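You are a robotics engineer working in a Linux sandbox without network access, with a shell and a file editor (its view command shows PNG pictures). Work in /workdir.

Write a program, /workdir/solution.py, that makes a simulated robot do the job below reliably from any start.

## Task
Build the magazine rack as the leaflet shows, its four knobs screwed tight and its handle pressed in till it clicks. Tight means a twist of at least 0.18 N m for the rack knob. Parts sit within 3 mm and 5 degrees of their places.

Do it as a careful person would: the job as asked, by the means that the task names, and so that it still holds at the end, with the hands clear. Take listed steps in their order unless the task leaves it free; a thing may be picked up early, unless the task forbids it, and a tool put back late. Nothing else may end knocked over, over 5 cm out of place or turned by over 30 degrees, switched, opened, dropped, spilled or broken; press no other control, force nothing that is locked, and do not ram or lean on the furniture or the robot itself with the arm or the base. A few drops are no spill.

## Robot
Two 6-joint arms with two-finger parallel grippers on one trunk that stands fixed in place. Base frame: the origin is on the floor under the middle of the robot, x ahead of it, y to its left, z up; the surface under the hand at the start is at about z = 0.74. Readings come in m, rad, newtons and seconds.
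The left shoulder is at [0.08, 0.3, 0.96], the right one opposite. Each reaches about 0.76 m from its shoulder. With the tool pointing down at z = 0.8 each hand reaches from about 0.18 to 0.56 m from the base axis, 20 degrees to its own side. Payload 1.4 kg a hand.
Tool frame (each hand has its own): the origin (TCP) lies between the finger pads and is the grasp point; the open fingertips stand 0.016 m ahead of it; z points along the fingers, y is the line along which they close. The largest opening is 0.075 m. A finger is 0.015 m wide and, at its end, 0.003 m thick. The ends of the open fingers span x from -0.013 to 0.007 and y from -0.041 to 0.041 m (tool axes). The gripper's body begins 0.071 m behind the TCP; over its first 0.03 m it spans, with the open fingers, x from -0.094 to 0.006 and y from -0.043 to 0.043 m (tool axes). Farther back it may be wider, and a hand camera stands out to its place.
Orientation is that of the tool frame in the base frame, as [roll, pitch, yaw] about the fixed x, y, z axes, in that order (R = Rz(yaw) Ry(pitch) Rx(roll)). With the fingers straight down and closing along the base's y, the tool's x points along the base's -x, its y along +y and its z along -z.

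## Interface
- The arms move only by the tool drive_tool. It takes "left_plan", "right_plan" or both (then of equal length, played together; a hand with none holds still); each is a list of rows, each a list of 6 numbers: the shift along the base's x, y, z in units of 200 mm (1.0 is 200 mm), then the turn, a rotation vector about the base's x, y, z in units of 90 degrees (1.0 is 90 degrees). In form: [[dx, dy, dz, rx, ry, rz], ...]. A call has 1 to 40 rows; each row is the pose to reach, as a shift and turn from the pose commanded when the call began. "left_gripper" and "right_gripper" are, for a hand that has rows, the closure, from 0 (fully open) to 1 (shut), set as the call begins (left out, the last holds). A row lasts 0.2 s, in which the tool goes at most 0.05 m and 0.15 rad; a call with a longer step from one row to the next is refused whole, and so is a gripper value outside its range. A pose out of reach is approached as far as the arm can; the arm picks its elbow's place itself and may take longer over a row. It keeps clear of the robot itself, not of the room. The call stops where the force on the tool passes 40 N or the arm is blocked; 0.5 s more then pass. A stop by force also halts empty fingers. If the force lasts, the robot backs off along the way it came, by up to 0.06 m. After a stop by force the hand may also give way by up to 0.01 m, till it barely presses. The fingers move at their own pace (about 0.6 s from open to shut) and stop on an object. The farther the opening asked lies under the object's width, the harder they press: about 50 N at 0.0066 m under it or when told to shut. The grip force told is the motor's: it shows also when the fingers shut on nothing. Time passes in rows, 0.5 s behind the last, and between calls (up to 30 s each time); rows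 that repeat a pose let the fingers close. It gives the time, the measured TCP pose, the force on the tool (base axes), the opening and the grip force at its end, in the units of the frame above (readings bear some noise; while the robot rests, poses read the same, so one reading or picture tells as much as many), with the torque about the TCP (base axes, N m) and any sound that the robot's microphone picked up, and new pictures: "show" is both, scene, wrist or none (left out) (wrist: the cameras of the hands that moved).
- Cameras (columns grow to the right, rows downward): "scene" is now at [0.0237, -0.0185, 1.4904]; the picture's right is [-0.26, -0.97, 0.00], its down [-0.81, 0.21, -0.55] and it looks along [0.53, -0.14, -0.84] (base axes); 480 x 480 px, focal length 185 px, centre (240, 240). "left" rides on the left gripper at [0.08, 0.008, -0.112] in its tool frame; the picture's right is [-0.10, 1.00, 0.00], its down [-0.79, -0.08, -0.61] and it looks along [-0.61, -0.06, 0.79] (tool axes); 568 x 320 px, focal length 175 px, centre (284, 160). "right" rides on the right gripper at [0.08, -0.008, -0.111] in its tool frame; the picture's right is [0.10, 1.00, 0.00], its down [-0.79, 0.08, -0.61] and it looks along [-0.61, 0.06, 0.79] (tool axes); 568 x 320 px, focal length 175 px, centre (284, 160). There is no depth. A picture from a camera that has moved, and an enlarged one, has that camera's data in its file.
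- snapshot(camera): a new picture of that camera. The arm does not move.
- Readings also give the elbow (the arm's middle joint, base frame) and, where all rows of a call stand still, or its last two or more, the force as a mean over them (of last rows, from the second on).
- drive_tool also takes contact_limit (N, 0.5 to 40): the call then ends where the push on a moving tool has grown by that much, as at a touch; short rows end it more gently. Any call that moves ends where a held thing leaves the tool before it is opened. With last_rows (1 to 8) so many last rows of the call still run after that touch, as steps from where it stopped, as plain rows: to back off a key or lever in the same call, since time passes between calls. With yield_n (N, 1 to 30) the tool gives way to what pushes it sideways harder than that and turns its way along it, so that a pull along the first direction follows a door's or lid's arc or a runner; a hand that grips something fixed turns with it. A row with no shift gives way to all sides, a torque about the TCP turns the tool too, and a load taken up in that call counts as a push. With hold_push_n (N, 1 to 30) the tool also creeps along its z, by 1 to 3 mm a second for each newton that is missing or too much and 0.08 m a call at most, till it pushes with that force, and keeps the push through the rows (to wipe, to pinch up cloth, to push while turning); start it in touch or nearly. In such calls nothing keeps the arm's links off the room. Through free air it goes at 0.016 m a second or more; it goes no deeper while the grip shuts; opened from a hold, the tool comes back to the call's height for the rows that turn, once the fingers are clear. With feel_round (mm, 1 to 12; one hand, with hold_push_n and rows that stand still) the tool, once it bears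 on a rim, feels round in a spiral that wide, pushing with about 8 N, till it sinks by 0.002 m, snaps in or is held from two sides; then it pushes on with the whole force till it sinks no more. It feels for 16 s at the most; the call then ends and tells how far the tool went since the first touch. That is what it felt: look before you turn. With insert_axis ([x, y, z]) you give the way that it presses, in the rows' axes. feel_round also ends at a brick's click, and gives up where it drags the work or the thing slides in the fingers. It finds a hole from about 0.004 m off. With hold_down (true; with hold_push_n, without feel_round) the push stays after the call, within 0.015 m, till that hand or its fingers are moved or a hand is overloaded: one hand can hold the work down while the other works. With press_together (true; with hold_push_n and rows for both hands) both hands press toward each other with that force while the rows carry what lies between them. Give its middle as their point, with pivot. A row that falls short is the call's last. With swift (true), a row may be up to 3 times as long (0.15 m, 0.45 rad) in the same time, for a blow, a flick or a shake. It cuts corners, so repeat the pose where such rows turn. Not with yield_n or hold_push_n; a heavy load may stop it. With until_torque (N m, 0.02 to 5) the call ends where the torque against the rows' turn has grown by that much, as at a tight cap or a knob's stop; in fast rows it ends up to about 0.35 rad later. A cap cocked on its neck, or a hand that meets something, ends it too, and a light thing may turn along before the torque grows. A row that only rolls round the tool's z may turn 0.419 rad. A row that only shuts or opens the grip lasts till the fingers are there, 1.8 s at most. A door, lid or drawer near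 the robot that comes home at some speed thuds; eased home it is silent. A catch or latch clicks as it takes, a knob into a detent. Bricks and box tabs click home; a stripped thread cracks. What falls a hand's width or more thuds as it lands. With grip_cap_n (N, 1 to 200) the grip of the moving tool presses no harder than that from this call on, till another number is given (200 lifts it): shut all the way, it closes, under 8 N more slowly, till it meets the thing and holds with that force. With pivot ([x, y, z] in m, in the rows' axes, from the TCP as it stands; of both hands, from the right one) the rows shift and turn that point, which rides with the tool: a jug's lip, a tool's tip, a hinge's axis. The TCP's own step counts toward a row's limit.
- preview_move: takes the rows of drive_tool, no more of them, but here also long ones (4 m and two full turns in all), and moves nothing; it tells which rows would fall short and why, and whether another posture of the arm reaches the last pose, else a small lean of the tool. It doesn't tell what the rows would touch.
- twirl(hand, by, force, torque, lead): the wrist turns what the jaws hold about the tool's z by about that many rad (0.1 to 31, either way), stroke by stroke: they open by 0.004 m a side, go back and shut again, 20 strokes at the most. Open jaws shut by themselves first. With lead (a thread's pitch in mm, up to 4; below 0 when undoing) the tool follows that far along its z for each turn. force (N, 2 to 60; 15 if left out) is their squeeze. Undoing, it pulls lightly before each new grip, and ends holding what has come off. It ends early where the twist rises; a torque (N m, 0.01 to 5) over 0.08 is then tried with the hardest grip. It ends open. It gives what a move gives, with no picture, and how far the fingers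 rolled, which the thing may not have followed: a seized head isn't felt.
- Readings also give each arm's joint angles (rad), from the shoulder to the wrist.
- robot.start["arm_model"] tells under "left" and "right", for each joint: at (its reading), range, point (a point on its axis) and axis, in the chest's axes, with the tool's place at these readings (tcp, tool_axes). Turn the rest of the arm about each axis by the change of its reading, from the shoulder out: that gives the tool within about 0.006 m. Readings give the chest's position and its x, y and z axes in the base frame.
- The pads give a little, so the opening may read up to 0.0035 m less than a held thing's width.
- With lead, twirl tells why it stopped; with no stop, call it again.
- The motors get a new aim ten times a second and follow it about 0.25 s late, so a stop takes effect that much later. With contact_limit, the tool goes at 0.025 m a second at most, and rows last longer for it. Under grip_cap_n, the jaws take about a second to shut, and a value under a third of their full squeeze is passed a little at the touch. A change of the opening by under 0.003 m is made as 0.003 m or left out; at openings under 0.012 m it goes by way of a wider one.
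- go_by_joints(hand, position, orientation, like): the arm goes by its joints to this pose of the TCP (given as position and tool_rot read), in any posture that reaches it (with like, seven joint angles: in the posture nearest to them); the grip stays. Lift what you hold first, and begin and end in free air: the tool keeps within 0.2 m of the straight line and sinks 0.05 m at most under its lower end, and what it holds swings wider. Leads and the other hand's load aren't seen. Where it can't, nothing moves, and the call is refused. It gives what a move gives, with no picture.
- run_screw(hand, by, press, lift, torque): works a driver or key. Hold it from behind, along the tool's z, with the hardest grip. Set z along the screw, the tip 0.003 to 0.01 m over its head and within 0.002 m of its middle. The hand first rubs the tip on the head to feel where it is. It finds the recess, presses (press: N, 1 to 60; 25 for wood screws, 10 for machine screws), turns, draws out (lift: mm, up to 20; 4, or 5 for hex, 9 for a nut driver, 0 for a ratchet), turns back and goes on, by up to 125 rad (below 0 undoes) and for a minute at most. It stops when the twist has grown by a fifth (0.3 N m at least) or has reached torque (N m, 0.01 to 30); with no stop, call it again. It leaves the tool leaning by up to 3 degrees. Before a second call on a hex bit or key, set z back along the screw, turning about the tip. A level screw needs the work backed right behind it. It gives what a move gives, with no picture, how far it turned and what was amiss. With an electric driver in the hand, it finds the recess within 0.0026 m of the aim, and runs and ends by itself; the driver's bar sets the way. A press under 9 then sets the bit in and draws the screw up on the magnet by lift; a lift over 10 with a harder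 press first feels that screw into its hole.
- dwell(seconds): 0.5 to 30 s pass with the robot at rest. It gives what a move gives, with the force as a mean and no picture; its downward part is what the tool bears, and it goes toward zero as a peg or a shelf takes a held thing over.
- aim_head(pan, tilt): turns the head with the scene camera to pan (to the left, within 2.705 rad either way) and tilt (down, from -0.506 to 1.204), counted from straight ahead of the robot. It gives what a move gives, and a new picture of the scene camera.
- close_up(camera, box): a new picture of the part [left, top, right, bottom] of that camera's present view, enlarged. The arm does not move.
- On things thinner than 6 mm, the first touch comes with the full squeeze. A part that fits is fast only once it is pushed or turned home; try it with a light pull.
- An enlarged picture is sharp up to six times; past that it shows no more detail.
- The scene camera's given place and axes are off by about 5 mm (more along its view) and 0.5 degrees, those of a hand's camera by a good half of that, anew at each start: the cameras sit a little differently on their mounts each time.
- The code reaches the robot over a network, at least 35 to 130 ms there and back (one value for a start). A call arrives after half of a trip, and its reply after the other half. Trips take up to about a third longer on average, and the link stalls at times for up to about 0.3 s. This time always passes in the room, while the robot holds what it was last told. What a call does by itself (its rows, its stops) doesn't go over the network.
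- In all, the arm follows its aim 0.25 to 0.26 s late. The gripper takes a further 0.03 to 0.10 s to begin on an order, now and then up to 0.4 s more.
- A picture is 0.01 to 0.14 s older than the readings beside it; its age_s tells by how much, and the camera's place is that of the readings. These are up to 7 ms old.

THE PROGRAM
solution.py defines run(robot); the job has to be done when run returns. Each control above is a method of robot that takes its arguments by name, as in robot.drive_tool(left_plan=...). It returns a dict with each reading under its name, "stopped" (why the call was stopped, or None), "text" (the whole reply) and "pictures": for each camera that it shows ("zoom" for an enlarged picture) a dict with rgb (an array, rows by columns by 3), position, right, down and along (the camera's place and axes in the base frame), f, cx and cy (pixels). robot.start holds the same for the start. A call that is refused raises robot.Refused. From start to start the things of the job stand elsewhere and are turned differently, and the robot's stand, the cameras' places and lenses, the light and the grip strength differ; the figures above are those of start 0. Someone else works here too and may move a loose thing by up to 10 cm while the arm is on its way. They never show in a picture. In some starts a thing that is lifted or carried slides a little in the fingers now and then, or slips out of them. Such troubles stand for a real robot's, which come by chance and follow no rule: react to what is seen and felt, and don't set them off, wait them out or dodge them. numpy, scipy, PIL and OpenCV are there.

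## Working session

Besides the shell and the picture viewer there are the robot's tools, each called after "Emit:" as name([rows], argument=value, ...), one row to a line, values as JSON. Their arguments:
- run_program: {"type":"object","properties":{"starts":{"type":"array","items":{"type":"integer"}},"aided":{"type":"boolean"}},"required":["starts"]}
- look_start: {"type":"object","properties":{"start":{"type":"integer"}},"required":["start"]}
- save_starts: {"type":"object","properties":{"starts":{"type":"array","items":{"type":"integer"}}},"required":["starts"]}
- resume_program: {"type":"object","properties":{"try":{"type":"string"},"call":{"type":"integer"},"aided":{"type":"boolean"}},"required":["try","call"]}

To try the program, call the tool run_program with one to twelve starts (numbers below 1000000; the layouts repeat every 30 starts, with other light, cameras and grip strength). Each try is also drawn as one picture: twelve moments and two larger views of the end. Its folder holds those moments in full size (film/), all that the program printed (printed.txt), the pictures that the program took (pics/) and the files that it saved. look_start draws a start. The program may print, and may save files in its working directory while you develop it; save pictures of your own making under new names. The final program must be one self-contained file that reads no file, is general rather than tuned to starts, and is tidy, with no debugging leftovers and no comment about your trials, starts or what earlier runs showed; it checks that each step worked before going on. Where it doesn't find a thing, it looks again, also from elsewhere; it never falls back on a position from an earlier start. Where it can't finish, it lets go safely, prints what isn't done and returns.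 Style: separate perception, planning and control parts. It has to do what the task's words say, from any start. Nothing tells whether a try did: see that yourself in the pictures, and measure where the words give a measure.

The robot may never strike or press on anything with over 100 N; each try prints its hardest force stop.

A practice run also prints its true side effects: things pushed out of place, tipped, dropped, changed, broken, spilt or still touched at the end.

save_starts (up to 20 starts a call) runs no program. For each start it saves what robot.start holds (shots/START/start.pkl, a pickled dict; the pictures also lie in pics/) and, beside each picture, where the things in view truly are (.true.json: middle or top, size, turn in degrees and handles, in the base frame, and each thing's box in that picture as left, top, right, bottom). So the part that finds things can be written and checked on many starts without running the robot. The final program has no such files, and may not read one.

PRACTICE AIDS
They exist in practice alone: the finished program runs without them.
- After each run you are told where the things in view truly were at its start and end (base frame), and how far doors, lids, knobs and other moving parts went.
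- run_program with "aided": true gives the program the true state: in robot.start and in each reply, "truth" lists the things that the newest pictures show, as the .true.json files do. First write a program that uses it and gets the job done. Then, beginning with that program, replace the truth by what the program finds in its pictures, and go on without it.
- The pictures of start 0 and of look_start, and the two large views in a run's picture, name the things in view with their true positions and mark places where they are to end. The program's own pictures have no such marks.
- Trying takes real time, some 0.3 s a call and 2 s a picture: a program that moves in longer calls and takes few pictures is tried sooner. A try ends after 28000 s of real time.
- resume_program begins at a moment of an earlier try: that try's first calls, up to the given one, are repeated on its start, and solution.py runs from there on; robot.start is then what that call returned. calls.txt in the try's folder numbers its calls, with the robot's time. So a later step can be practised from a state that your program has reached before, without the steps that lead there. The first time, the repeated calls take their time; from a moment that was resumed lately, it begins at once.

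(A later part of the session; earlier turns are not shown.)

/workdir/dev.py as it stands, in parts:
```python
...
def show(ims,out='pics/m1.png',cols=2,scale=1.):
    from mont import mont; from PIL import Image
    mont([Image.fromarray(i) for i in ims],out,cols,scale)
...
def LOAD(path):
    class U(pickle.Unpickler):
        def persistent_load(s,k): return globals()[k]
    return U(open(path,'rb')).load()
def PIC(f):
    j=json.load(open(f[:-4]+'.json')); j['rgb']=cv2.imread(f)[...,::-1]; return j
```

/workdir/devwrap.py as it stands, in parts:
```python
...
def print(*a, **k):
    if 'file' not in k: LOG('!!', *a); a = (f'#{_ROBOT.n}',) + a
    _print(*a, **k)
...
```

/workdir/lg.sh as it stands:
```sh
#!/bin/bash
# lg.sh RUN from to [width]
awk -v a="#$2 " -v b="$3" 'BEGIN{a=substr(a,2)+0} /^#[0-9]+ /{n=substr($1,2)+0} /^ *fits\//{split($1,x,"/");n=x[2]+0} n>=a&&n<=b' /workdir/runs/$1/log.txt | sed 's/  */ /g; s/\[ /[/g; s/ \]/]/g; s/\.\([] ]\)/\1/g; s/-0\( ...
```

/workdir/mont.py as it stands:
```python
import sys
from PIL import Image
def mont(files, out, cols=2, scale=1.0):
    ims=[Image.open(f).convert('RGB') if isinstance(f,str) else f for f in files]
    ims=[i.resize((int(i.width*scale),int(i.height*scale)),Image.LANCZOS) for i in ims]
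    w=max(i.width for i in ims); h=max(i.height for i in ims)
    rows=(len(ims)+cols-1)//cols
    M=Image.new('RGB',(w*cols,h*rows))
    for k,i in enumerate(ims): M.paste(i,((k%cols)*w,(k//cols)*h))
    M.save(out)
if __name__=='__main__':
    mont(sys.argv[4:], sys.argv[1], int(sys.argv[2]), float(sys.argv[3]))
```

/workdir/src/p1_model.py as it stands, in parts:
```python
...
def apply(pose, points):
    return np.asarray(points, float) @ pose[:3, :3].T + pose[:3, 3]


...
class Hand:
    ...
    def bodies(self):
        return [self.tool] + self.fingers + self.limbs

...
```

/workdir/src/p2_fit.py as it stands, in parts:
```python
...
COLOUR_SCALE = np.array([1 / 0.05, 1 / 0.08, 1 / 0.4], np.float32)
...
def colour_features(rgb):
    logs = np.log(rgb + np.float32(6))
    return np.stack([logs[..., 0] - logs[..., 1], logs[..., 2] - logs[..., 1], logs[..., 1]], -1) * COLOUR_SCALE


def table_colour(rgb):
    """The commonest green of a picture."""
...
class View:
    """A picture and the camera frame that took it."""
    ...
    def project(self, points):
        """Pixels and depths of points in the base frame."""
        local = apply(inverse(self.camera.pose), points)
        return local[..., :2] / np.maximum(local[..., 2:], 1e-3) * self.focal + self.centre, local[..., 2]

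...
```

View /workdir/runs/017_start3/fits/46.jpg

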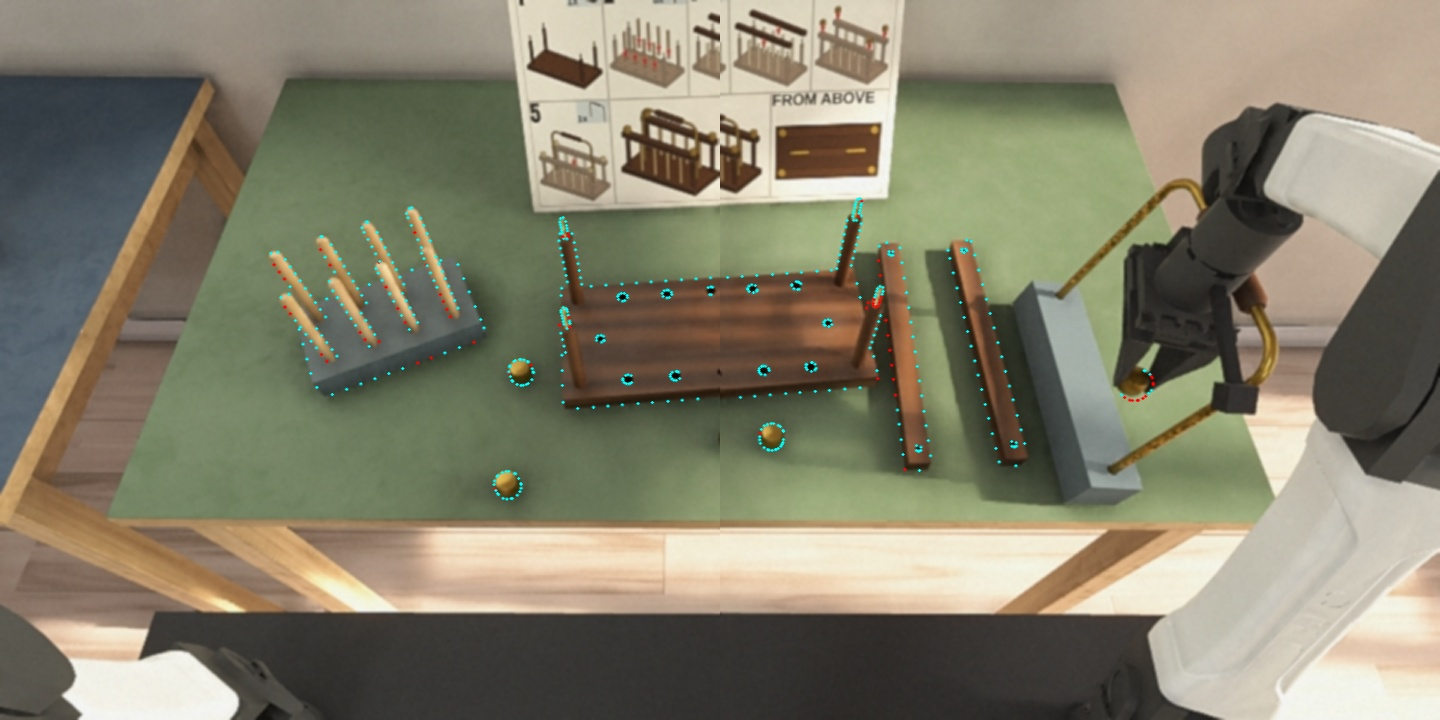

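```bash
cd /workdir && ./lg.sh 017_start6 40 62 330; echo; ./lg.sh 017_start5 380 447 200 | grep -v "^ fits" | cut -c1-170
```

```text
#40 62s R 2r [0.8 0.1 -0.2 0 0.1 -0.1] p[283.3 181.5 765.1] F[0.4 1.5 0.6] T[0.02, 0.01, 0.04] w41.9 g0 
#41 63s {right_gripper: 1.0} R 3r [0 0 0 0 0 0] p[283.5 180.6 764.6] F[3.2 5.5 0.8] T[-0.02, 0.0, 0.0] w25.7 g55 
#42 64s R 4r [-0.4 -0.6 39.7 0 0 0] p[281.7 180.7 799.6] F[-0.3 0 -2.5] T[0.04, -0.07, 0.03] w26.4 g0 
#43 71s R 24r [180.3 -478.8 238.2 5.3 -9 -59.7] p[282.6 182.3 806.8] F[-3.6 -7.3 -0.2] T[-0.01, -0.01, 0.02] w0.0 g40 STOP row 1 (right hand): the held thing left the tool; the commanded pose is now the measured one 
!! place the base: the knob slipped out of the fingers
#44 72s {right_gripper: 0.81} R 1r [0 0 0 0 0 0] p[282.7 182.3 807.1] F[-0.2 1 0.2] T[-0.03, 0.0, 0.0] w13.9 g0 
#45 74s R 6r [-0.3 -0.6 60.1 4.5 -2.1 0] p[282.3 179.8 864] F[4 8.2 0.8] T[0.02, 0.01, 0.02] w13.9 g0 
#46 80s R 24r [22.9 -653.2 176.9 -0.2 -0.8 -96.2] p[308.3 -477.6 1043.4] F[3.5 -1.4 2.6] T[-0.01, 0.0, -0.07] w13.9 g0 
#47 82s R 5r [-100.4 -32.2 -1.7 0.5 0.6 -18.8] p[206.3 -508.1 1042.1] F[2.6 -0.7 1.1] T[-0.06, -0.01, -0.01] w13.9 g0 
 fits/49 0.4s [(391, 404), (411, 440)] base[-0.1 0.1 0 0 0 0](254, 273) handle stand[-0.2 0.4 0 0 0 0](197, 210) spindle tray[0 -0.1 0 0 0 0](179, 180) rail[0.1 0 0 0 0 -0.1](44, 46)
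 fits/50 0.0s [(21, 23)] knob[-2.6 1 0 0 0 0.3](21, 23)
#51 88s {right_gripper: 0.44} R 1r [0 0 0 0 0 0] p[206.3 -507 1042] F[1.1 -1.5 0.8] T[0.0, -0.01, -0.04] w41.9 g0 
#52 94s R 24r [106.1 662.5 -111.3 0.2 0.3 113.2] p[311.1 158.7 932.4] F[-2.7 -5.7 -1.1] T[-0.02, 0.03, 0.0] w41.9 g0 
#53 96s R 6r [-16.9 14.7 -125.3 -4.4 2.3 2.3] p[295.2 171.7 806.4] F[-2.7 -5.4 0.4] T[-0.06, 0.04, -0.02] w41.9 g0 
 fits/55 0.2s [(34, 45), (236, 247)] right hand[0.5 1.8 0.2 -0.1 0.1 -0.2](0, 0) knob[0.3 -0.1 0 0 0 0](37, 46)
#56 98s R 2r [2.7 -3.1 -1.2 0 0 -0.5] p[296.6 168.1 801.3] F[3.5 5.8 -2] T[-0.05, 0.04, -0.05] w41.9 g0 
#57 99s R 2r [0.5 0.1 1.5 0.2 -0.1 -0.1] p[296.7 169.4 803.2] F[1.8 5.2 0] T[-0.01, 0.0, -0.01] w41.9 g0 
#58 100s R 4r [0.6 -0.1 -34.3 0.1 0 -0.1] p[296.9 169.9 772.2] F[0.9 2.6 1.5] T[-0.07, 0.04, 0.02] w41.9 g0 
 fits/60 0.2s [(30, 36), (171, 180)] right hand[0.2 -0.9 0.8 0.1 0.1 0](0, 0) knob[-0.7 0.6 0 0 0 0](30, 35)
#61 102s R 2r [0.1 0.3 -5.7 0 0.1 0] p[296.7 169.3 766.4] F[0 0.4 0.2] T[-0.06, 0.03, 0.02] w41.9 g0 
#62 102s R 2r [0.4 0.1 -0.5 -0.1 0.1 0] p[297.8 170.8 765.1] F[-3.7 -6.9 1.5] T[-0.01, -0.03, 0.03] w41.9 g0 

#380 468s R 20r [-116.1 211.4 131.6 -2.2 0.5 89.9] p[387 2.9 941.5] F[-1.8 -0.8 -0.1] T[-0.05, 0.02, -0.03] w23.5 g56 
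#384 470s R 2r [1.3 -0.6 -7.9 -1.2 0 -0.9] p[387.6 2.5 933.7] F[-3.8 -4.6 -2.6] T[-0.03, 0.04, 0.05] w23.5 g56 
#385 471s R 2r [0.3 0.1 -0.3 -0.1 -0.1 0] p[387.6 2.5 933.7] F[-5.3 -3.6 -2] T[-0.02, 0.03, 0.04] w23.5 g56 
#386 472s R 2r [0.3 0.1 -0.3 -0.1 -0.1 0] p[388.5 3.1 932.6] F[-4.6 -3.9 -2.8] T[0.01, 0.01, 0.04] w23.5 g56 
 offsets [0.2 -0.9 33.1 0.6 -0.9 33] 0.3
 truth rail at [389 -3 920] err [3.8 -0.3 0.1] yaw 89.2/88.0 tilt 0.3/1
 truth base at [331 -2 823] err [3.5 0.3 0] yaw 89.3/89.0 tilt 0.0/0
#390 474s {contact_limit: 15} R 3r [-0.3 0.9 -10 0 0.2 0.2] p[388.6 3.9 924.6] F[4.8 2.2 6.3] T[0.48, 0.01, 0.05] w23.5 g56 
 offsets [-0.1 0.8 19.4 2.1 0.6 30.6] 2.4
 truth rail at [390 -3 912] err [3.4 0.9 0] yaw 88.8/88.0 tilt 2.4/2
 truth base at [331 -2 823] err [3.5 0.3 0] yaw 89.3/89.0 tilt 0.0/0
#394 475s R 2r [0.3 0.1 19 0.1 -0.4 0] p[388.8 4.7 942.2] F[-5 -5.5 -2.9] T[0.07, -0.04, 0.0] w23.5 g56 
#395 476s R 3r [-1 -0.2 -9.9 -2.5 0.5 0.5] p[388.9 3.9 932.5] F[-4.5 -4.8 -2.4] T[0.05, -0.02, 0.02] w23.5 g56 
#396 477s R 2r [-0.6 0.1 -0.2 0 0.1 0.1] p[387.8 3.6 931.5] F[1.6 2.7 1.3] T[0.02, -0.02, 0.03] w23.5 g56 
 offsets [1.5 -0.4 29.6 -0.9 -0.4 33.1] 0.7
 truth rail at [389 -3 918] err [3.7 0 0.4] yaw 89.8/89.0 tilt 0.7/1
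 truth base at [331 -2 823] err [3.4 0.3 0] yaw 89.3/89.0 tilt 0.0/0
#400 479s R 2r [-0.1 0.5 1.4 -0.8 -0.1 -0.5] p[387.7 5.1 933.6] F[-5.2 -5.3 -2.4] T[0.06, 0.01, 0.02] w23.5 g56 
#401 480s R 2r [-0.1 -0.3 -0.1 -0.1 -0.1 -0.1] p[387.7 5.1 933.6] F[-4.4 -4.8 -2.4] T[0.04, 0.0, 0.06] w23.5 g56 
#402 481s R 2r [-0.1 -0.3 -0.1 -0.1 -0.1 -0.1] p[387.4 4.4 932.4] F[5.6 4.6 1.6] T[0.16, 0.04, 0.0] w23.5 g55 
 offsets [0.8 -0.1 31.3 -0.8 -0.1 32.8] 0.3
 truth rail at [389 -3 919] err [3.4 0.4 0] yaw 89.7/88.0 tilt 0.3/1
 truth base at [331 -2 823] err [3.4 0.3 0] yaw 89.3/89.0 tilt 0.0/0
#406 483s {contact_limit: 15} R 3r [0 0.2 -9.1 -0.3 0.1 -0.2] p[387.3 4.1 928.4] F[4.5 4.9 9.5] T[0.04, 0.13, 0.03] w23.5 g56 
 offsets [0.3 0.1 25.5 -0.9 0 32.8] 1.6
 truth rail at [389 -3 916] err [3.2 0.4 0.1] yaw 89.6/88.0 tilt 1.6/0
 truth base at [331 -2 823] err [3.6 0.2 0] yaw 89.3/89.0 tilt 0.0/0
#410 485s R 2r [0 -0.6 16 0.3 -0.4 0.2] p[387.8 4.3 939.6] F[-5.5 -5.2 -2.8] T[0.03, 0.01, 0.07] w23.5 g56 
#411 486s R 2r [0.3 0.4 -7.7 -1.5 0.4 -0.3] p[387.5 4.5 932.6] F[-2.3 -3.8 -0.1] T[0.19, 0.02, 0.01] w23.5 g56 
 offsets [-0.1 -0.6 32 -0.3 -0.6 33.9] 0.6
 truth rail at [389 -3 920] err [3.2 -0.1 -0.1] yaw 89.4/88.0 tilt 0.6/1
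 truth base at [331 -2 823] err [3.5 0.3 0] yaw 89.3/89.0 tilt 0.0/0
#415 488s {contact_limit: 15} R 3r [0.1 0.6 -9.2 -0.4 0.1 -0.1] p[387 4.5 928] F[-3.2 -6 5.7] T[0.51, 0.05, -0.02] w23.5 g56 
 offsets [0.1 -0.1 24.5 -0.6 -0.3 34.2] 2.1
 truth rail at [389 -3 916] err [3.2 0.1 0.3] yaw 89.5/88.0 tilt 2.1/0
 truth base at [331 -2 823] err [3.5 0.3 0] yaw 89.3/89.0 tilt 0.0/0
#419 490s R 2r [-0.7 -0.2 17.3 0 -0.5 0.1] p[387.5 5.4 940.2] F[-6.2 -6.2 -2.8] T[0.07, -0.01, 0.02] w23.5 g57 
#420 491s R 2r [0.3 2.1 -8.9 -2 0.6 -0.2] p[387.3 7.4 932.8] F[-4.6 -6.2 -1.8] T[0.18, -0.01, -0.02] w23.5 g55 
 offsets [0 0.9 31.7 -0.5 0.9 34.4] 0.6
 truth rail at [389 0 920] err [3.3 -0.3 0] yaw 89.4/88.0 tilt 0.6/2
 truth base at [331 -2 823] err [3.6 0.3 0] yaw 89.3/89.0 tilt 0.0/0
#424 492s {contact_limit: 15} R 3r [0.3 -0.6 -8.9 -0.4 0.1 -0.1] p[387.4 7 928.3] F[4.1 4.1 11.2] T[0.27, 0.13, -0.03] w23.5 g56 
 offsets [0 2.4 24 -0.6 2.2 34.8] 2.4
 truth rail at [389 0 916] err [3.2 -0.5 0.4] yaw 89.5/88.0 tilt 2.4/0
 truth base at [331 -2 823] err [3.6 0.2 0] yaw 89.3/89.0 tilt 0.0/0
#428 494s R 2r [-0.2 0.2 18.2 0.5 -0.5 0.1] p[388 7.1 939.6] F[-5 -4.6 -4.1] T[0.06, 0.02, 0.05] w23.5 g56 
#429 495s R 2r [0.3 -2.8 -8.7 -2.2 0.7 -0.1] p[388.2 4.8 933.1] F[0.8 1 4.2] T[0.51, 0.05, -0.01] w23.5 g56 
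 offsets [1.2 0.7 31.7 0.3 0.6 35] 0.7
 truth rail at [390 -3 920] err [3.2 -0.2 0.4] yaw 89.5/88.0 tilt 0.7/2
 truth base at [331 -2 823] err [3.5 0.3 0] yaw 89.3/89.0 tilt 0.0/0
#433 497s R 2r [-0.5 -0.2 0.7 -0.6 0 -0.2] p[387.5 4.9 934.2] F[-5.1 -7 -0.5] T[0.38, 0.02, 0.01] w23.5 g56 
#434 498s R 2r [0.1 -0.3 -0.5 -0.1 -0.1 0.1] p[387.5 4.6 932.9] F[2.9 2.4 2.8] T[0.37, 0.07, 0.05] w23.5 g56 
#435 499s R 2r [0.1 -0.2 0.1 -0.1 -0.1 0.1] p[387.4 4.8 931.9] F[4.8 4.4 3.8] T[0.43, 0.05, 0.02] w23.5 g55 
#436 500s R 2r [0.1 -0.2 0.5 -0.1 0 0.1] p[387.4 4.8 931.9] F[4.1 4.3 4.1] T[0.38, 0.12, -0.02] w23.5 g56 
 offsets [0.5 1 27 0 0.8 35.6] 1.8
 truth rail at [389 -2 918] err [3.6 -1.1 0.3] yaw 89.4/87.0 tilt 1.8/1
 truth base at [331 -2 823] err [3.5 0.3 0] yaw 89.3/89.0 tilt 0.0/0
#440 502s {contact_limit: 15} R 3r [-0.3 0 -8.6 -1.7 0 -0.2] p[387.9 4.4 928.9] F[4.5 4.9 12] T[0.52, 0.15, 0.0] w23.5 g55 
 offsets [0.4 -0.1 23.3 -0.1 -0.4 35.5] 2.7
 truth rail at [389 -3 916] err [3.6 -0.1 0.4] yaw 89.4/87.0 tilt 2.7/0
 truth base at [331 -2 823] err [3.6 0.3 0] yaw 89.3/89.0 tilt 0.0/0
#444 504s R 2r [0.6 -0.1 18.4 0.7 -0.5 0.2] p[387.3 2.8 932] F[3.1 3.7 1.3] T[0.15, 0.05, -0.01] w23.5 g56 right hand out of reach, approached as far as the arm can: row 
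#445 504s R 2r [-0.6 2.9 0 -2 0.8 -0.2] p[387 2.9 931.8] F[6.3 5.7 2.6] T[0.28, 0.02, 0.03] w23.5 g56 right hand out of reach, approached as far as the arm can: row 1 (ro
#446 505s R 2r [-0.3 2.8 0.2 -2.1 0.7 -0.2] p[386.9 3 931.8] F[6.1 5.6 4.5] T[0.42, 0.02, -0.01] w23.5 g56 right hand out of reach, approached as far as the arm can: row 
#447 506s R 2r [-0.2 2.7 0.2 -1.9 0.8 -0.2] p[385.9 2.6 930.5] F[-5.9 -6.9 -2.9] T[0.08, 0.02, 0.01] w23.5 g57 right hand out of reach, approached as far as the arm can: 
```

```bash
cd /workdir && ./lg.sh 017_start5 370 412 250 | grep "^ fits" | cut -c1-250; ./py mont.py pics/m.png 1 0.75 runs/017_start5/fits/389.jpg runs/017_start5/fits/414.jpg
```

```text
 fits/373 0.2s [(303, 321), (188, 201)] right hand[0 -0.1 -0.3 0.2 0 0](0, 0) rail[0.1 0 0 0 0 0](119, 125)
 fits/376 0.2s [(284, 301), (162, 178)] right hand[0 -1.1 0.4 0.1 0 0](0, 0) rail[0 -0.1 0 0 0 0](112, 119)
 fits/383 0.5s [(464, 486), (144, 167), (144, 167)] right hand[-0.2 1.5 2 0 0.4 -0.2](95, 110) base[-0.2 0.3 0 0 0 -0.1](602, 648) rail[-0.3 -0.3 -1 0 -1.4 0.7](95, 110)
 fits/389 0.5s [(452, 466), (144, 169), (143, 169)] right hand[0.3 -0.6 0.2 0.1 0.1 0](91, 105) base[0 -0.1 0 0 0 0](594, 639) rail[-0.6 0.4 0.5 0 0 -0.1](91, 105)
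 fits/393 0.5s [(446, 463), (141, 162), (141, 162)] right hand[0.4 -0.5 0.2 0.1 0.1 0.1](92, 100) base[0.1 0 0 0 0 0](583, 627) rail[1 0 0 0 -2.3 -0.4](92, 100)
 fits/399 0.5s [(440, 453), (142, 172), (121, 153)] right hand[0.1 0.3 1.3 -0.1 0.1 0](95, 106) base[-0.1 0.1 0 0 0 0](559, 616) rail[-0.1 -0.4 -0.4 0 -0.8 0.6](95, 106)
 fits/405 0.4s [(437, 450), (145, 169), (119, 151)] right hand[-0.1 -0.1 0.6 0 0 0](90, 106) base[0 0 0 0 0 0](569, 616) rail[-0.2 0 0 0 -0.3 0.2](90, 106)
 fits/409 0.5s [(436, 449), (126, 166), (113, 150)] right hand[-0.1 0.1 -0.4 0 0 0](88, 102) base[0 -0.1 0 0 0 0](547, 617) rail[0.4 0.2 0.3 -0.1 -1.1 0](88, 102)
```

View /workdir/pics/m.png

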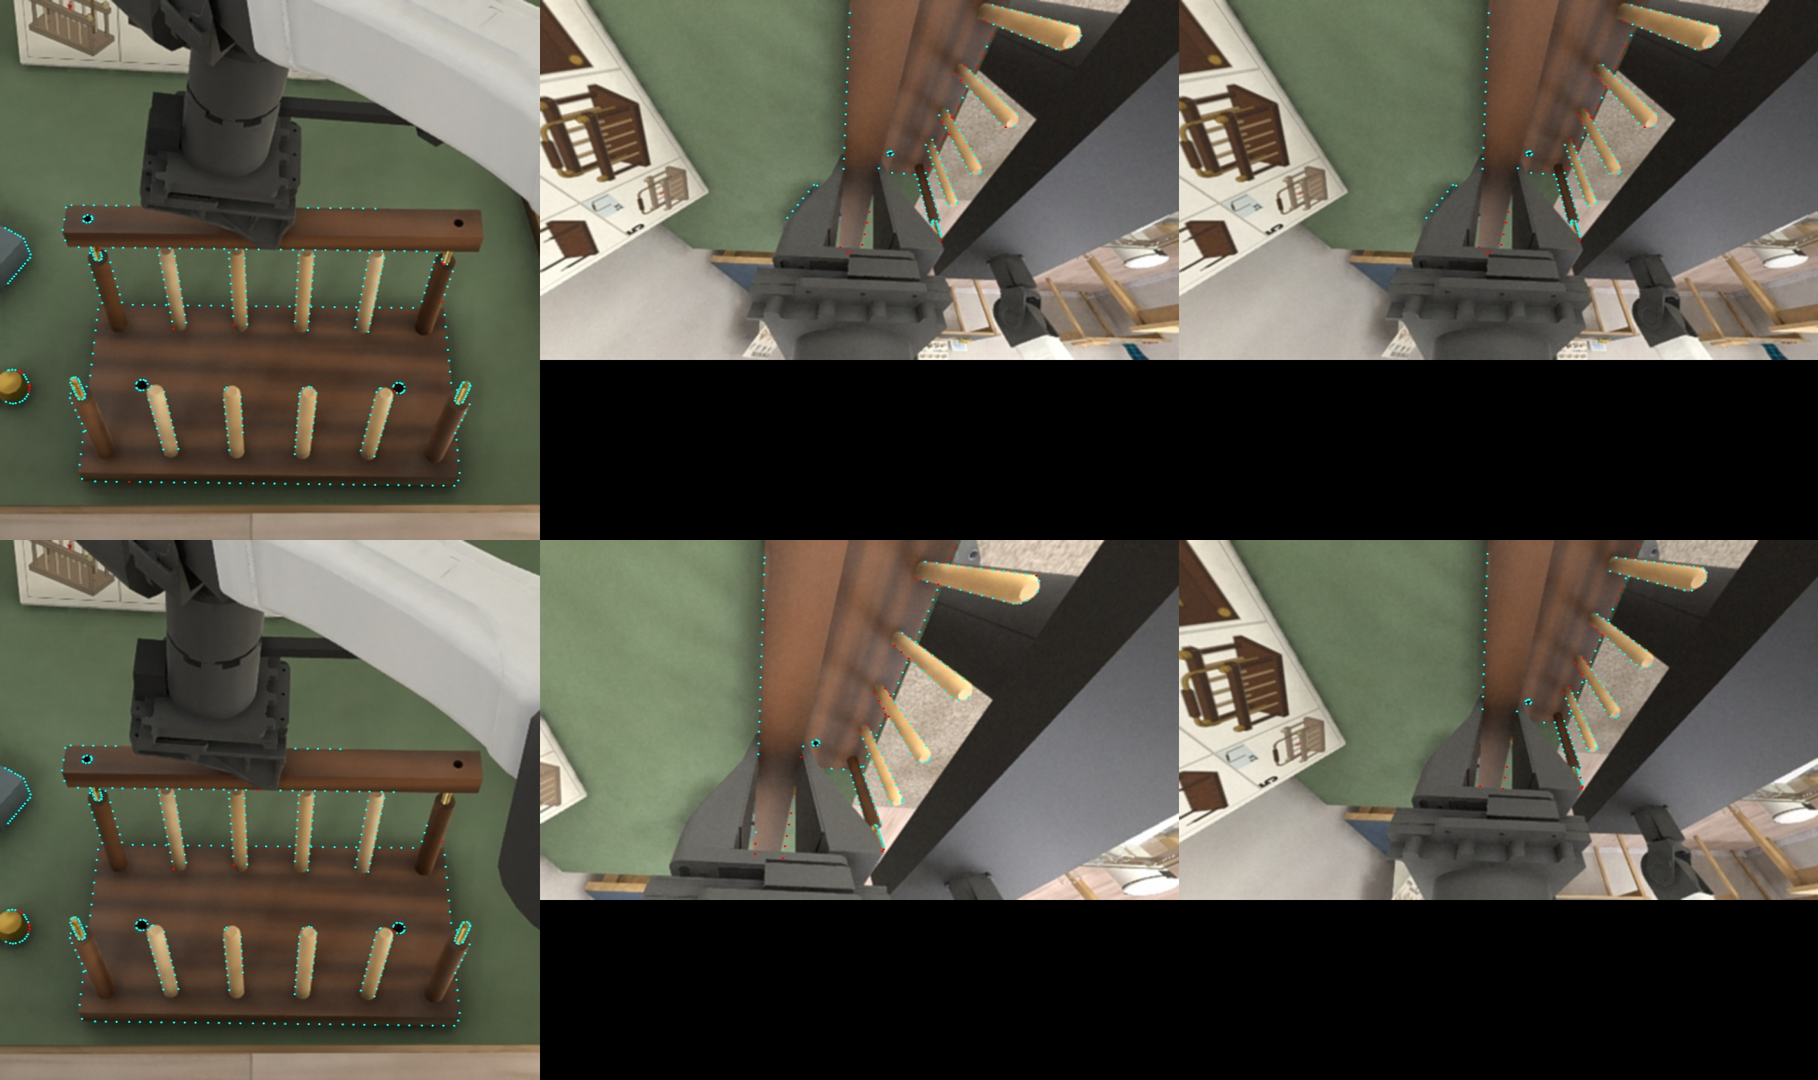

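```bash
cd /workdir && cat dev.py ed.py; ls runs/017_start5/pics | sed -n '395,425p' | tr '\n' ' '; cat runs/017_start5/pics/$(ls runs/017_start5/pics | grep json | sed -n 200p); sed -n '378,392p' runs/017_start5/calls.txt | cut -c1-200; nproc
```

```text
import glob, pickle, sys, time, os
import numpy as np
np.set_printoptions(suppress=True,precision=4,linewidth=170)
for _f in sorted(glob.glob('/workdir/src/p*.py')): exec(compile(open(_f).read(),_f,'exec'))
def overlay(fit,scale=2):
    ims=[]
    for v in fit.views:
        im=cv2.resize(v.rgb.clip(0,255).astype(np.uint8),None,fx=scale,fy=scale,interpolation=cv2.INTER_CUBIC)
        for o in fit.outlines:
            if o.view is v:
                for p,m in zip(v.project(o.points())[0],o.matched):
                    cv2.circle(im,tuple(int(x) for x in (((p+.5)*scale-.5)*16).round()),16,(0,255,255) if m else (255,0,0),-1,cv2.LINE_AA,4)
        ims.append(im)
    return ims
def show(ims,out='pics/m1.png',cols=2,scale=1.):
    from mont import mont; from PIL import Image
    mont([Image.fromarray(i) for i in ims],out,cols,scale)
def tw(x): return np.r_[x[:3]*1000,np.degrees(x[3:])].round(2)
import json
_ROBOT=None
def LOAD(path):
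    class U(pickle.Unpickler):
        def persistent_load(s,k): return globals()[k]
    return U(open(path,'rb')).load()
def PIC(f):
    j=json.load(open(f[:-4]+'.json')); j['rgb']=cv2.imread(f)[...,::-1]; return j
def sub(path,old,new,count=1):
    path='/workdir/src/'+path if '/' not in path else path
    s=open(path).read()
    assert s.count(old)>=1 and (count==0 or s.count(old)==count),(path,s.count(old),old[:70])
    open(path,'w').write(s.replace(old,new))
def between(path,a,b,new):
    path='/workdir/src/'+path if '/' not in path else path
    s=open(path).read(); assert s.count(a)==1,(s.count(a),a); i=s.index(a); j=s.index(b,i+len(a)) if b else len(s)
    open(path,'w').write(s[:i]+new+s[j:])
408_zoom.json 408_zoom.png 409_left.json 409_left.png 412_zoom.json 412_zoom.png 413_right.json 413_right.png 415_zoom.json 415_zoom.png 416_right.json 416_right.png 422_zoom.json 422_zoom.png 423_right.json 423_right.png 424_right.json 424_right.png 428_zoom.json 428_zoom.png 429_right.json 429_right.png 430_right.json 430_right.png 432_zoom.json 432_zoom.png 433_right.json 433_right.png 434_right.json 434_right.png 438_zoom.json {"position": [0.0222, 0.0, 1.4863], "right": [0.0002, -1.0, 0.0], "down": [-0.8674, -0.0002, -0.4976], "along": [0.4976, 0.0001, -0.8674], "f": 1310.6, "cx": -76.4, "cy": 316.4, "age_s": 0.033}378 460.7 s drive_tool
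379 462.3 s drive_tool
380 467.9 s drive_tool
381 467.9 s close_up
382 468.0 s snapshot
383 468.1 s snapshot
384 469.6 s drive_tool
385 470.6 s drive_tool
386 471.6 s drive_tool
387 471.6 s close_up
388 471.7 s snapshot
389 471.8 s snapshot
390 473.5 s drive_tool
391 473.5 s close_up
392 473.6 s snapshot
2
```

```bash
cd /workdir && cat > /tmp/a.py <<'E'
import cv2,numpy as np
d='runs/017_start5/pics/'
a=cv2.imread(d+'428_zoom.png'); b=cv2.imread(d+'413_right.png'); c=cv2.imread(d+'430_right.png')
z=lambda im,x,y,w,h,s: cv2.resize(im[y:y+h,x:x+w],None,fx=s,fy=s,interpolation=cv2.INTER_CUBIC)
cv2.imwrite('pics/m.png',np.hstack([z(a,45,170,80,80,5),z(a,360,170,80,80,5),z(c,220,40,130,200,2),z(b,200,40,170,200,2)]))
E
./py /tmp/a.py
```

```text
(no output)
```

View /workdir/pics/m.png

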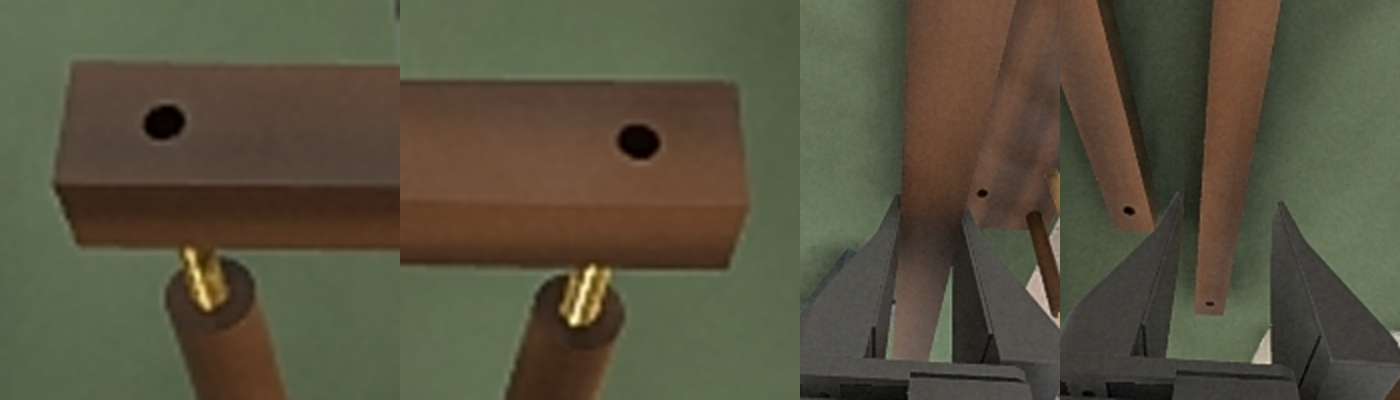

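```bash
cd /workdir && cat > /tmp/a.py <<'E'
from dev import *
ims=[]
for run,n in (('017_start7',373),('017_start7',417),('017_start7',258)):
    b=LOAD(f'runs/{run}/state_{n}.pkl')
    im=cv2.imread(f'runs/{run}/fits/{n}.jpg')[:720,:720,::-1].copy()
    # find the scene picture of that fit
    k=0;files=sorted(glob.glob(f'runs/{run}/pics/*.png'),key=lambda f:int(os.path.basename(f).split('_')[0]))
    best=min((f for f in files if 'zoom' in f),key=lambda f:(lambda a:abs(cv2.resize(a,(60,60)).astype(float)-cv2.resize(im[...,::-1],(60,60))).mean())(cv2.imread(f)))
    v=View(PIC(best),b.eyes.scene); im=v.rgb.astype(np.uint8).copy()
    for h in b.hands:
        for l in h.bodies():
            for s in l.shape.solids:
                p,d=v.project(apply(l.pose,s.corners))
                if d.min()>0: cv2.polylines(im,[cv2.convexHull(p.astype(np.int32))],True,(255,0,0),1)
    ims.append(im)
show(ims,'pics/m.png',3,1.)
E
./py /tmp/a.py
```

```text
(no output)
```

View /workdir/pics/m.png

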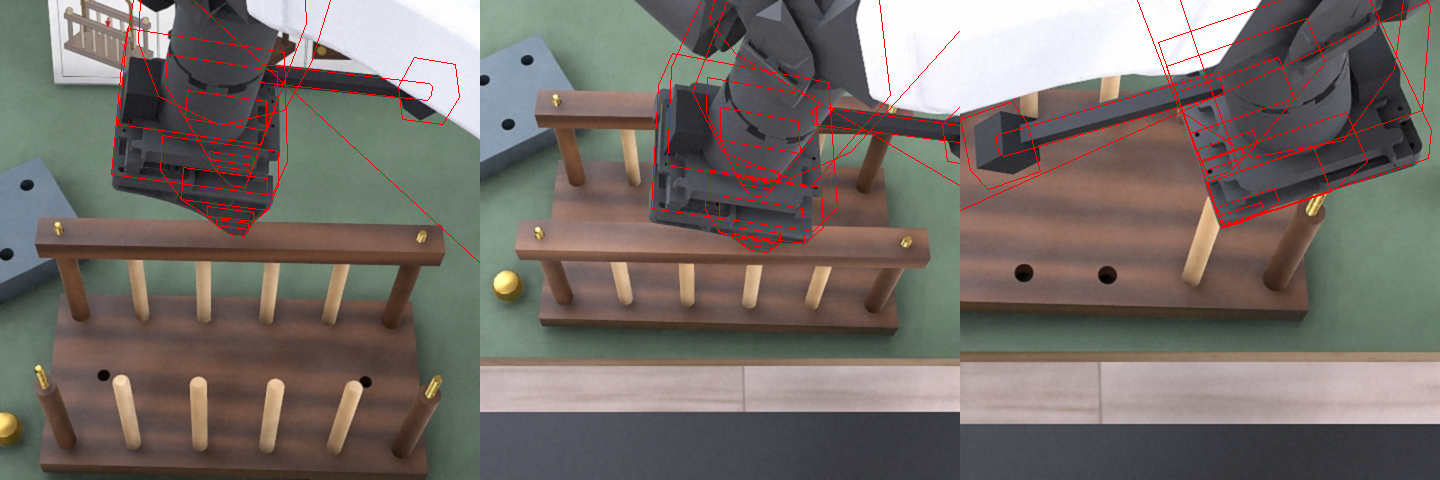

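```bash
cd /workdir && for r in 6 2; do echo == $r; ./lg.sh 017_start$r 120 600 400 | grep -E "^ fits" | grep -E "\] right hand.* base.* (rail|spindle)|\] left hand.* base.* (rail|spindle)" | sed -E 's/^ fits\/([0-9]+).* (rail|spindle)\[([^]]*)\].*/\1 \2 \3/' | awk '{m=0;for(i=3;i<=8;i++){v=$i<0?-$i:$i; if(v>m)m=v} if(m>2.2)print}' | tr '\n' ';'; echo; done; ./lg.sh 017_start6 360 463 | grep -E "offsets|truth rail" | sed -E 's/ truth rail.*yaw//; s/ offsets//' | paste - - | head -20;  ./lg.sh 017_start2 390 470 | grep -E "offsets|truth rail" | sed -E 's/ truth rail.*yaw//; s/ offsets//' | paste - - | head -12
```

```text
== 6

== 2
497 rail -0.7 0 0.5 0 2.7 0.1;
 [-0.2 0.5 32.5 -0.2 0.5 32.1] 0.1	 91.4/91.0 tilt 0.1/1
 [-1 0.8 27.4 0.3 0.8 29] 0.4	 91.2/91.0 tilt 0.4/1
 [0.3 -1.1 34.3 1.2 -1.1 31.3] 0.8	 91.2/91.0 tilt 0.8/1
 [0 -0.5 29.9 -1.9 -0.6 29.4] 0.1	 91.8/91.0 tilt 0.1/1
 [-0.2 0.4 34.3 -0.7 0.4 33.7] 0.2	 91.5/91.0 tilt 0.2/1
 [-0.7 -0.8 26.8 -1.4 -0.9 22.1] 1.0	 91.6/91.0 tilt 1.0/2
 [-0.9 -0.5 34.1 -0.7 -0.5 30.7] 0.7	 91.4/91.0 tilt 0.7/1
 [-1.2 -1 26.7 -1.1 -1.1 21.5] 1.1	 91.4/91.0 tilt 1.1/2
 [-0.3 0 34.3 2.1 0.1 32.4] 0.5	 90.9/91.0 tilt 0.5/1
 [0.2 -0.2 30.3 -2.3 -0.3 33] 0.7	 92.0/91.0 tilt 0.7/0
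 [0.2 -1.2 34.7 1.9 -1.2 31.8] 0.7	 91.1/91.0 tilt 0.7/1
 [-0.5 0.8 27.3 0.6 0.9 28.5] 0.3	 91.2/91.0 tilt 0.3/1
 [-0.1 1.3 33.3 -0.5 1.3 32.4] 0.2	 91.5/91.0 tilt 0.2/1
 [0.1 0.6 32.5 -1.3 0.6 32.1] 0.2	 91.7/91.0 tilt 0.2/1
 [0.1 0.2 33.4 0 0.2 32.6] 0.3	 91.5/91.0 tilt 0.3/1
 [-0.4 -0.7 23.8 -0.1 -0.7 23.9] 0.2	 91.4/91.0 tilt 0.2/1
 [0.5 -0.8 -1.6 -0.7 -0.9 0.7] 0.5	 91.7/91.0 tilt 0.5/1
 91.4/91.0 tilt 0.2/0	
 [-0.2 -0.4 31.7 0.6 -0.5 31.6] 0.1	 89.7/90.0 tilt 0.1/1
 [-0.4 -0.3 25.5 0.3 -0.3 25.5] 0.2	 89.7/90.0 tilt 0.2/1
 [-1 -0.8 4.5 -0.2 -0.8 0] 1.0	 89.7/90.0 tilt 1.0/0
 [-1.3 -0.5 6 -0.2 -0.6 -0.4] 1.5	 89.6/90.0 tilt 1.5/0
 [1.7 -0.6 31.8 -0.7 -0.6 31.8] 0.1	 90.4/91.0 tilt 0.1/0
 [0.7 1.4 31.2 1.8 1.4 32.5] 0.4	 89.6/90.0 tilt 0.4/1
 [-0.1 1.3 32 1.5 1.3 33] 0.2	 89.5/90.0 tilt 0.2/1
 [-0.5 -1 25.6 -0.2 -1.1 23.5] 0.5	 89.8/90.0 tilt 0.5/1
 [-1 -1.3 4.9 0.2 -1.4 0.5] 1.0	 89.6/90.0 tilt 1.0/0
 [-1.1 -1.4 5.1 0.1 -1.4 1.1] 1.2	 89.6/90.0 tilt 1.2/0
 [-0.2 -0.9 29.7 -0.7 -0.9 29.9] 0.3	 90.0/90.0 tilt 0.3/1
 [-0.4 0 23.4 0.7 0 23.7] 0.2	 89.7/90.0 tilt 0.2/1
```

```bash
cd /workdir && cat > /tmp/a.py <<'E'
from dev import *
for run in ('016_start0','017_start7'):
    files=sorted(glob.glob(f'runs/{run}/pics/*.png'),key=lambda f:int(os.path.basename(f).split('_')[0]))
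    rows={}
    for f in files:
        p=PIC(f); rgb=cv2.GaussianBlur(p['rgb'].astype(np.float32),(0,0),.7)
        cam='scene' if p['position'][2]>1.4 else 'wrist'
        z=p['f']/(185 if cam=='scene' else 175)
        ft=colour_features(rgb[::4,::4]).reshape(-1,3)/COLOUR_SCALE
        g=np.minimum(-ft[:,0],-ft[:,1])
        rows.setdefault((cam,1 if z<1.1 else 2 if z<3.5 else 5),[]).append(np.r_[table_colour(rgb)/COLOUR_SCALE,(g>0.07).mean(),np.percentile(g,97)])
    for k,v in sorted(rows.items()): print(run,k,len(v),np.percentile(v,2,0).round(2),np.percentile(v,50,0).round(2),np.percentile(v,98,0).round(2))
E
./py /tmp/a.py
```

```text
016_start0 ('scene', 1) 3 [-0.13 -0.19  4.7   0.06  0.13] [-0.13 -0.18  4.7   0.07  0.14] [-0.13 -0.18  4.75  0.08  0.14]
016_start0 ('scene', 2) 4 [-0.14 -0.2   4.82  0.29  0.14] [-0.13 -0.19  4.86  0.31  0.14] [-0.13 -0.18  4.89  0.32  0.15]
016_start0 ('scene', 5) 145 [-0.14 -0.2   4.36  0.11  0.13] [-0.13 -0.19  4.89  0.36  0.14] [-0.12 -0.16  4.96  0.67  0.15]
016_start0 ('wrist', 1) 214 [-0.13 -0.21  4.72  0.1   0.11] [-0.12 -0.15  4.96  0.22  0.13] [-0.11 -0.12  5.16  0.51  0.14]
016_start0 ('wrist', 2) 66 [-0.13 -0.2   4.85  0.02 -0.01] [-0.12 -0.15  5.03  0.38  0.13] [-0.09 -0.12  5.14  0.42  0.14]
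017_start7 ('scene', 1) 2 [-0.16 -0.13  4.91  0.07  0.13] [-0.15 -0.13  4.91  0.07  0.13] [-0.15 -0.13  4.91  0.07  0.13]
017_start7 ('scene', 2) 4 [-0.16 -0.14  4.94  0.27  0.13] [-0.15 -0.12  5.02  0.32  0.14] [-0.15 -0.11  5.1   0.34  0.15]
017_start7 ('scene', 5) 92 [-0.16 -0.14  4.69  0.16  0.13] [-0.15 -0.12  4.99  0.41  0.14] [-0.14 -0.11  5.15  0.68  0.16]
017_start7 ('wrist', 1) 91 [-0.18 -0.14  4.72  0.09  0.1 ] [-0.15 -0.12  4.91  0.24  0.14] [-0.14 -0.1   5.1   0.53  0.15]
017_start7 ('wrist', 2) 32 [-0.16 -0.14  4.72  0.06  0.09] [-0.15 -0.13  4.92  0.25  0.15] [-0.14 -0.09  5.08  0.43  0.15]
```

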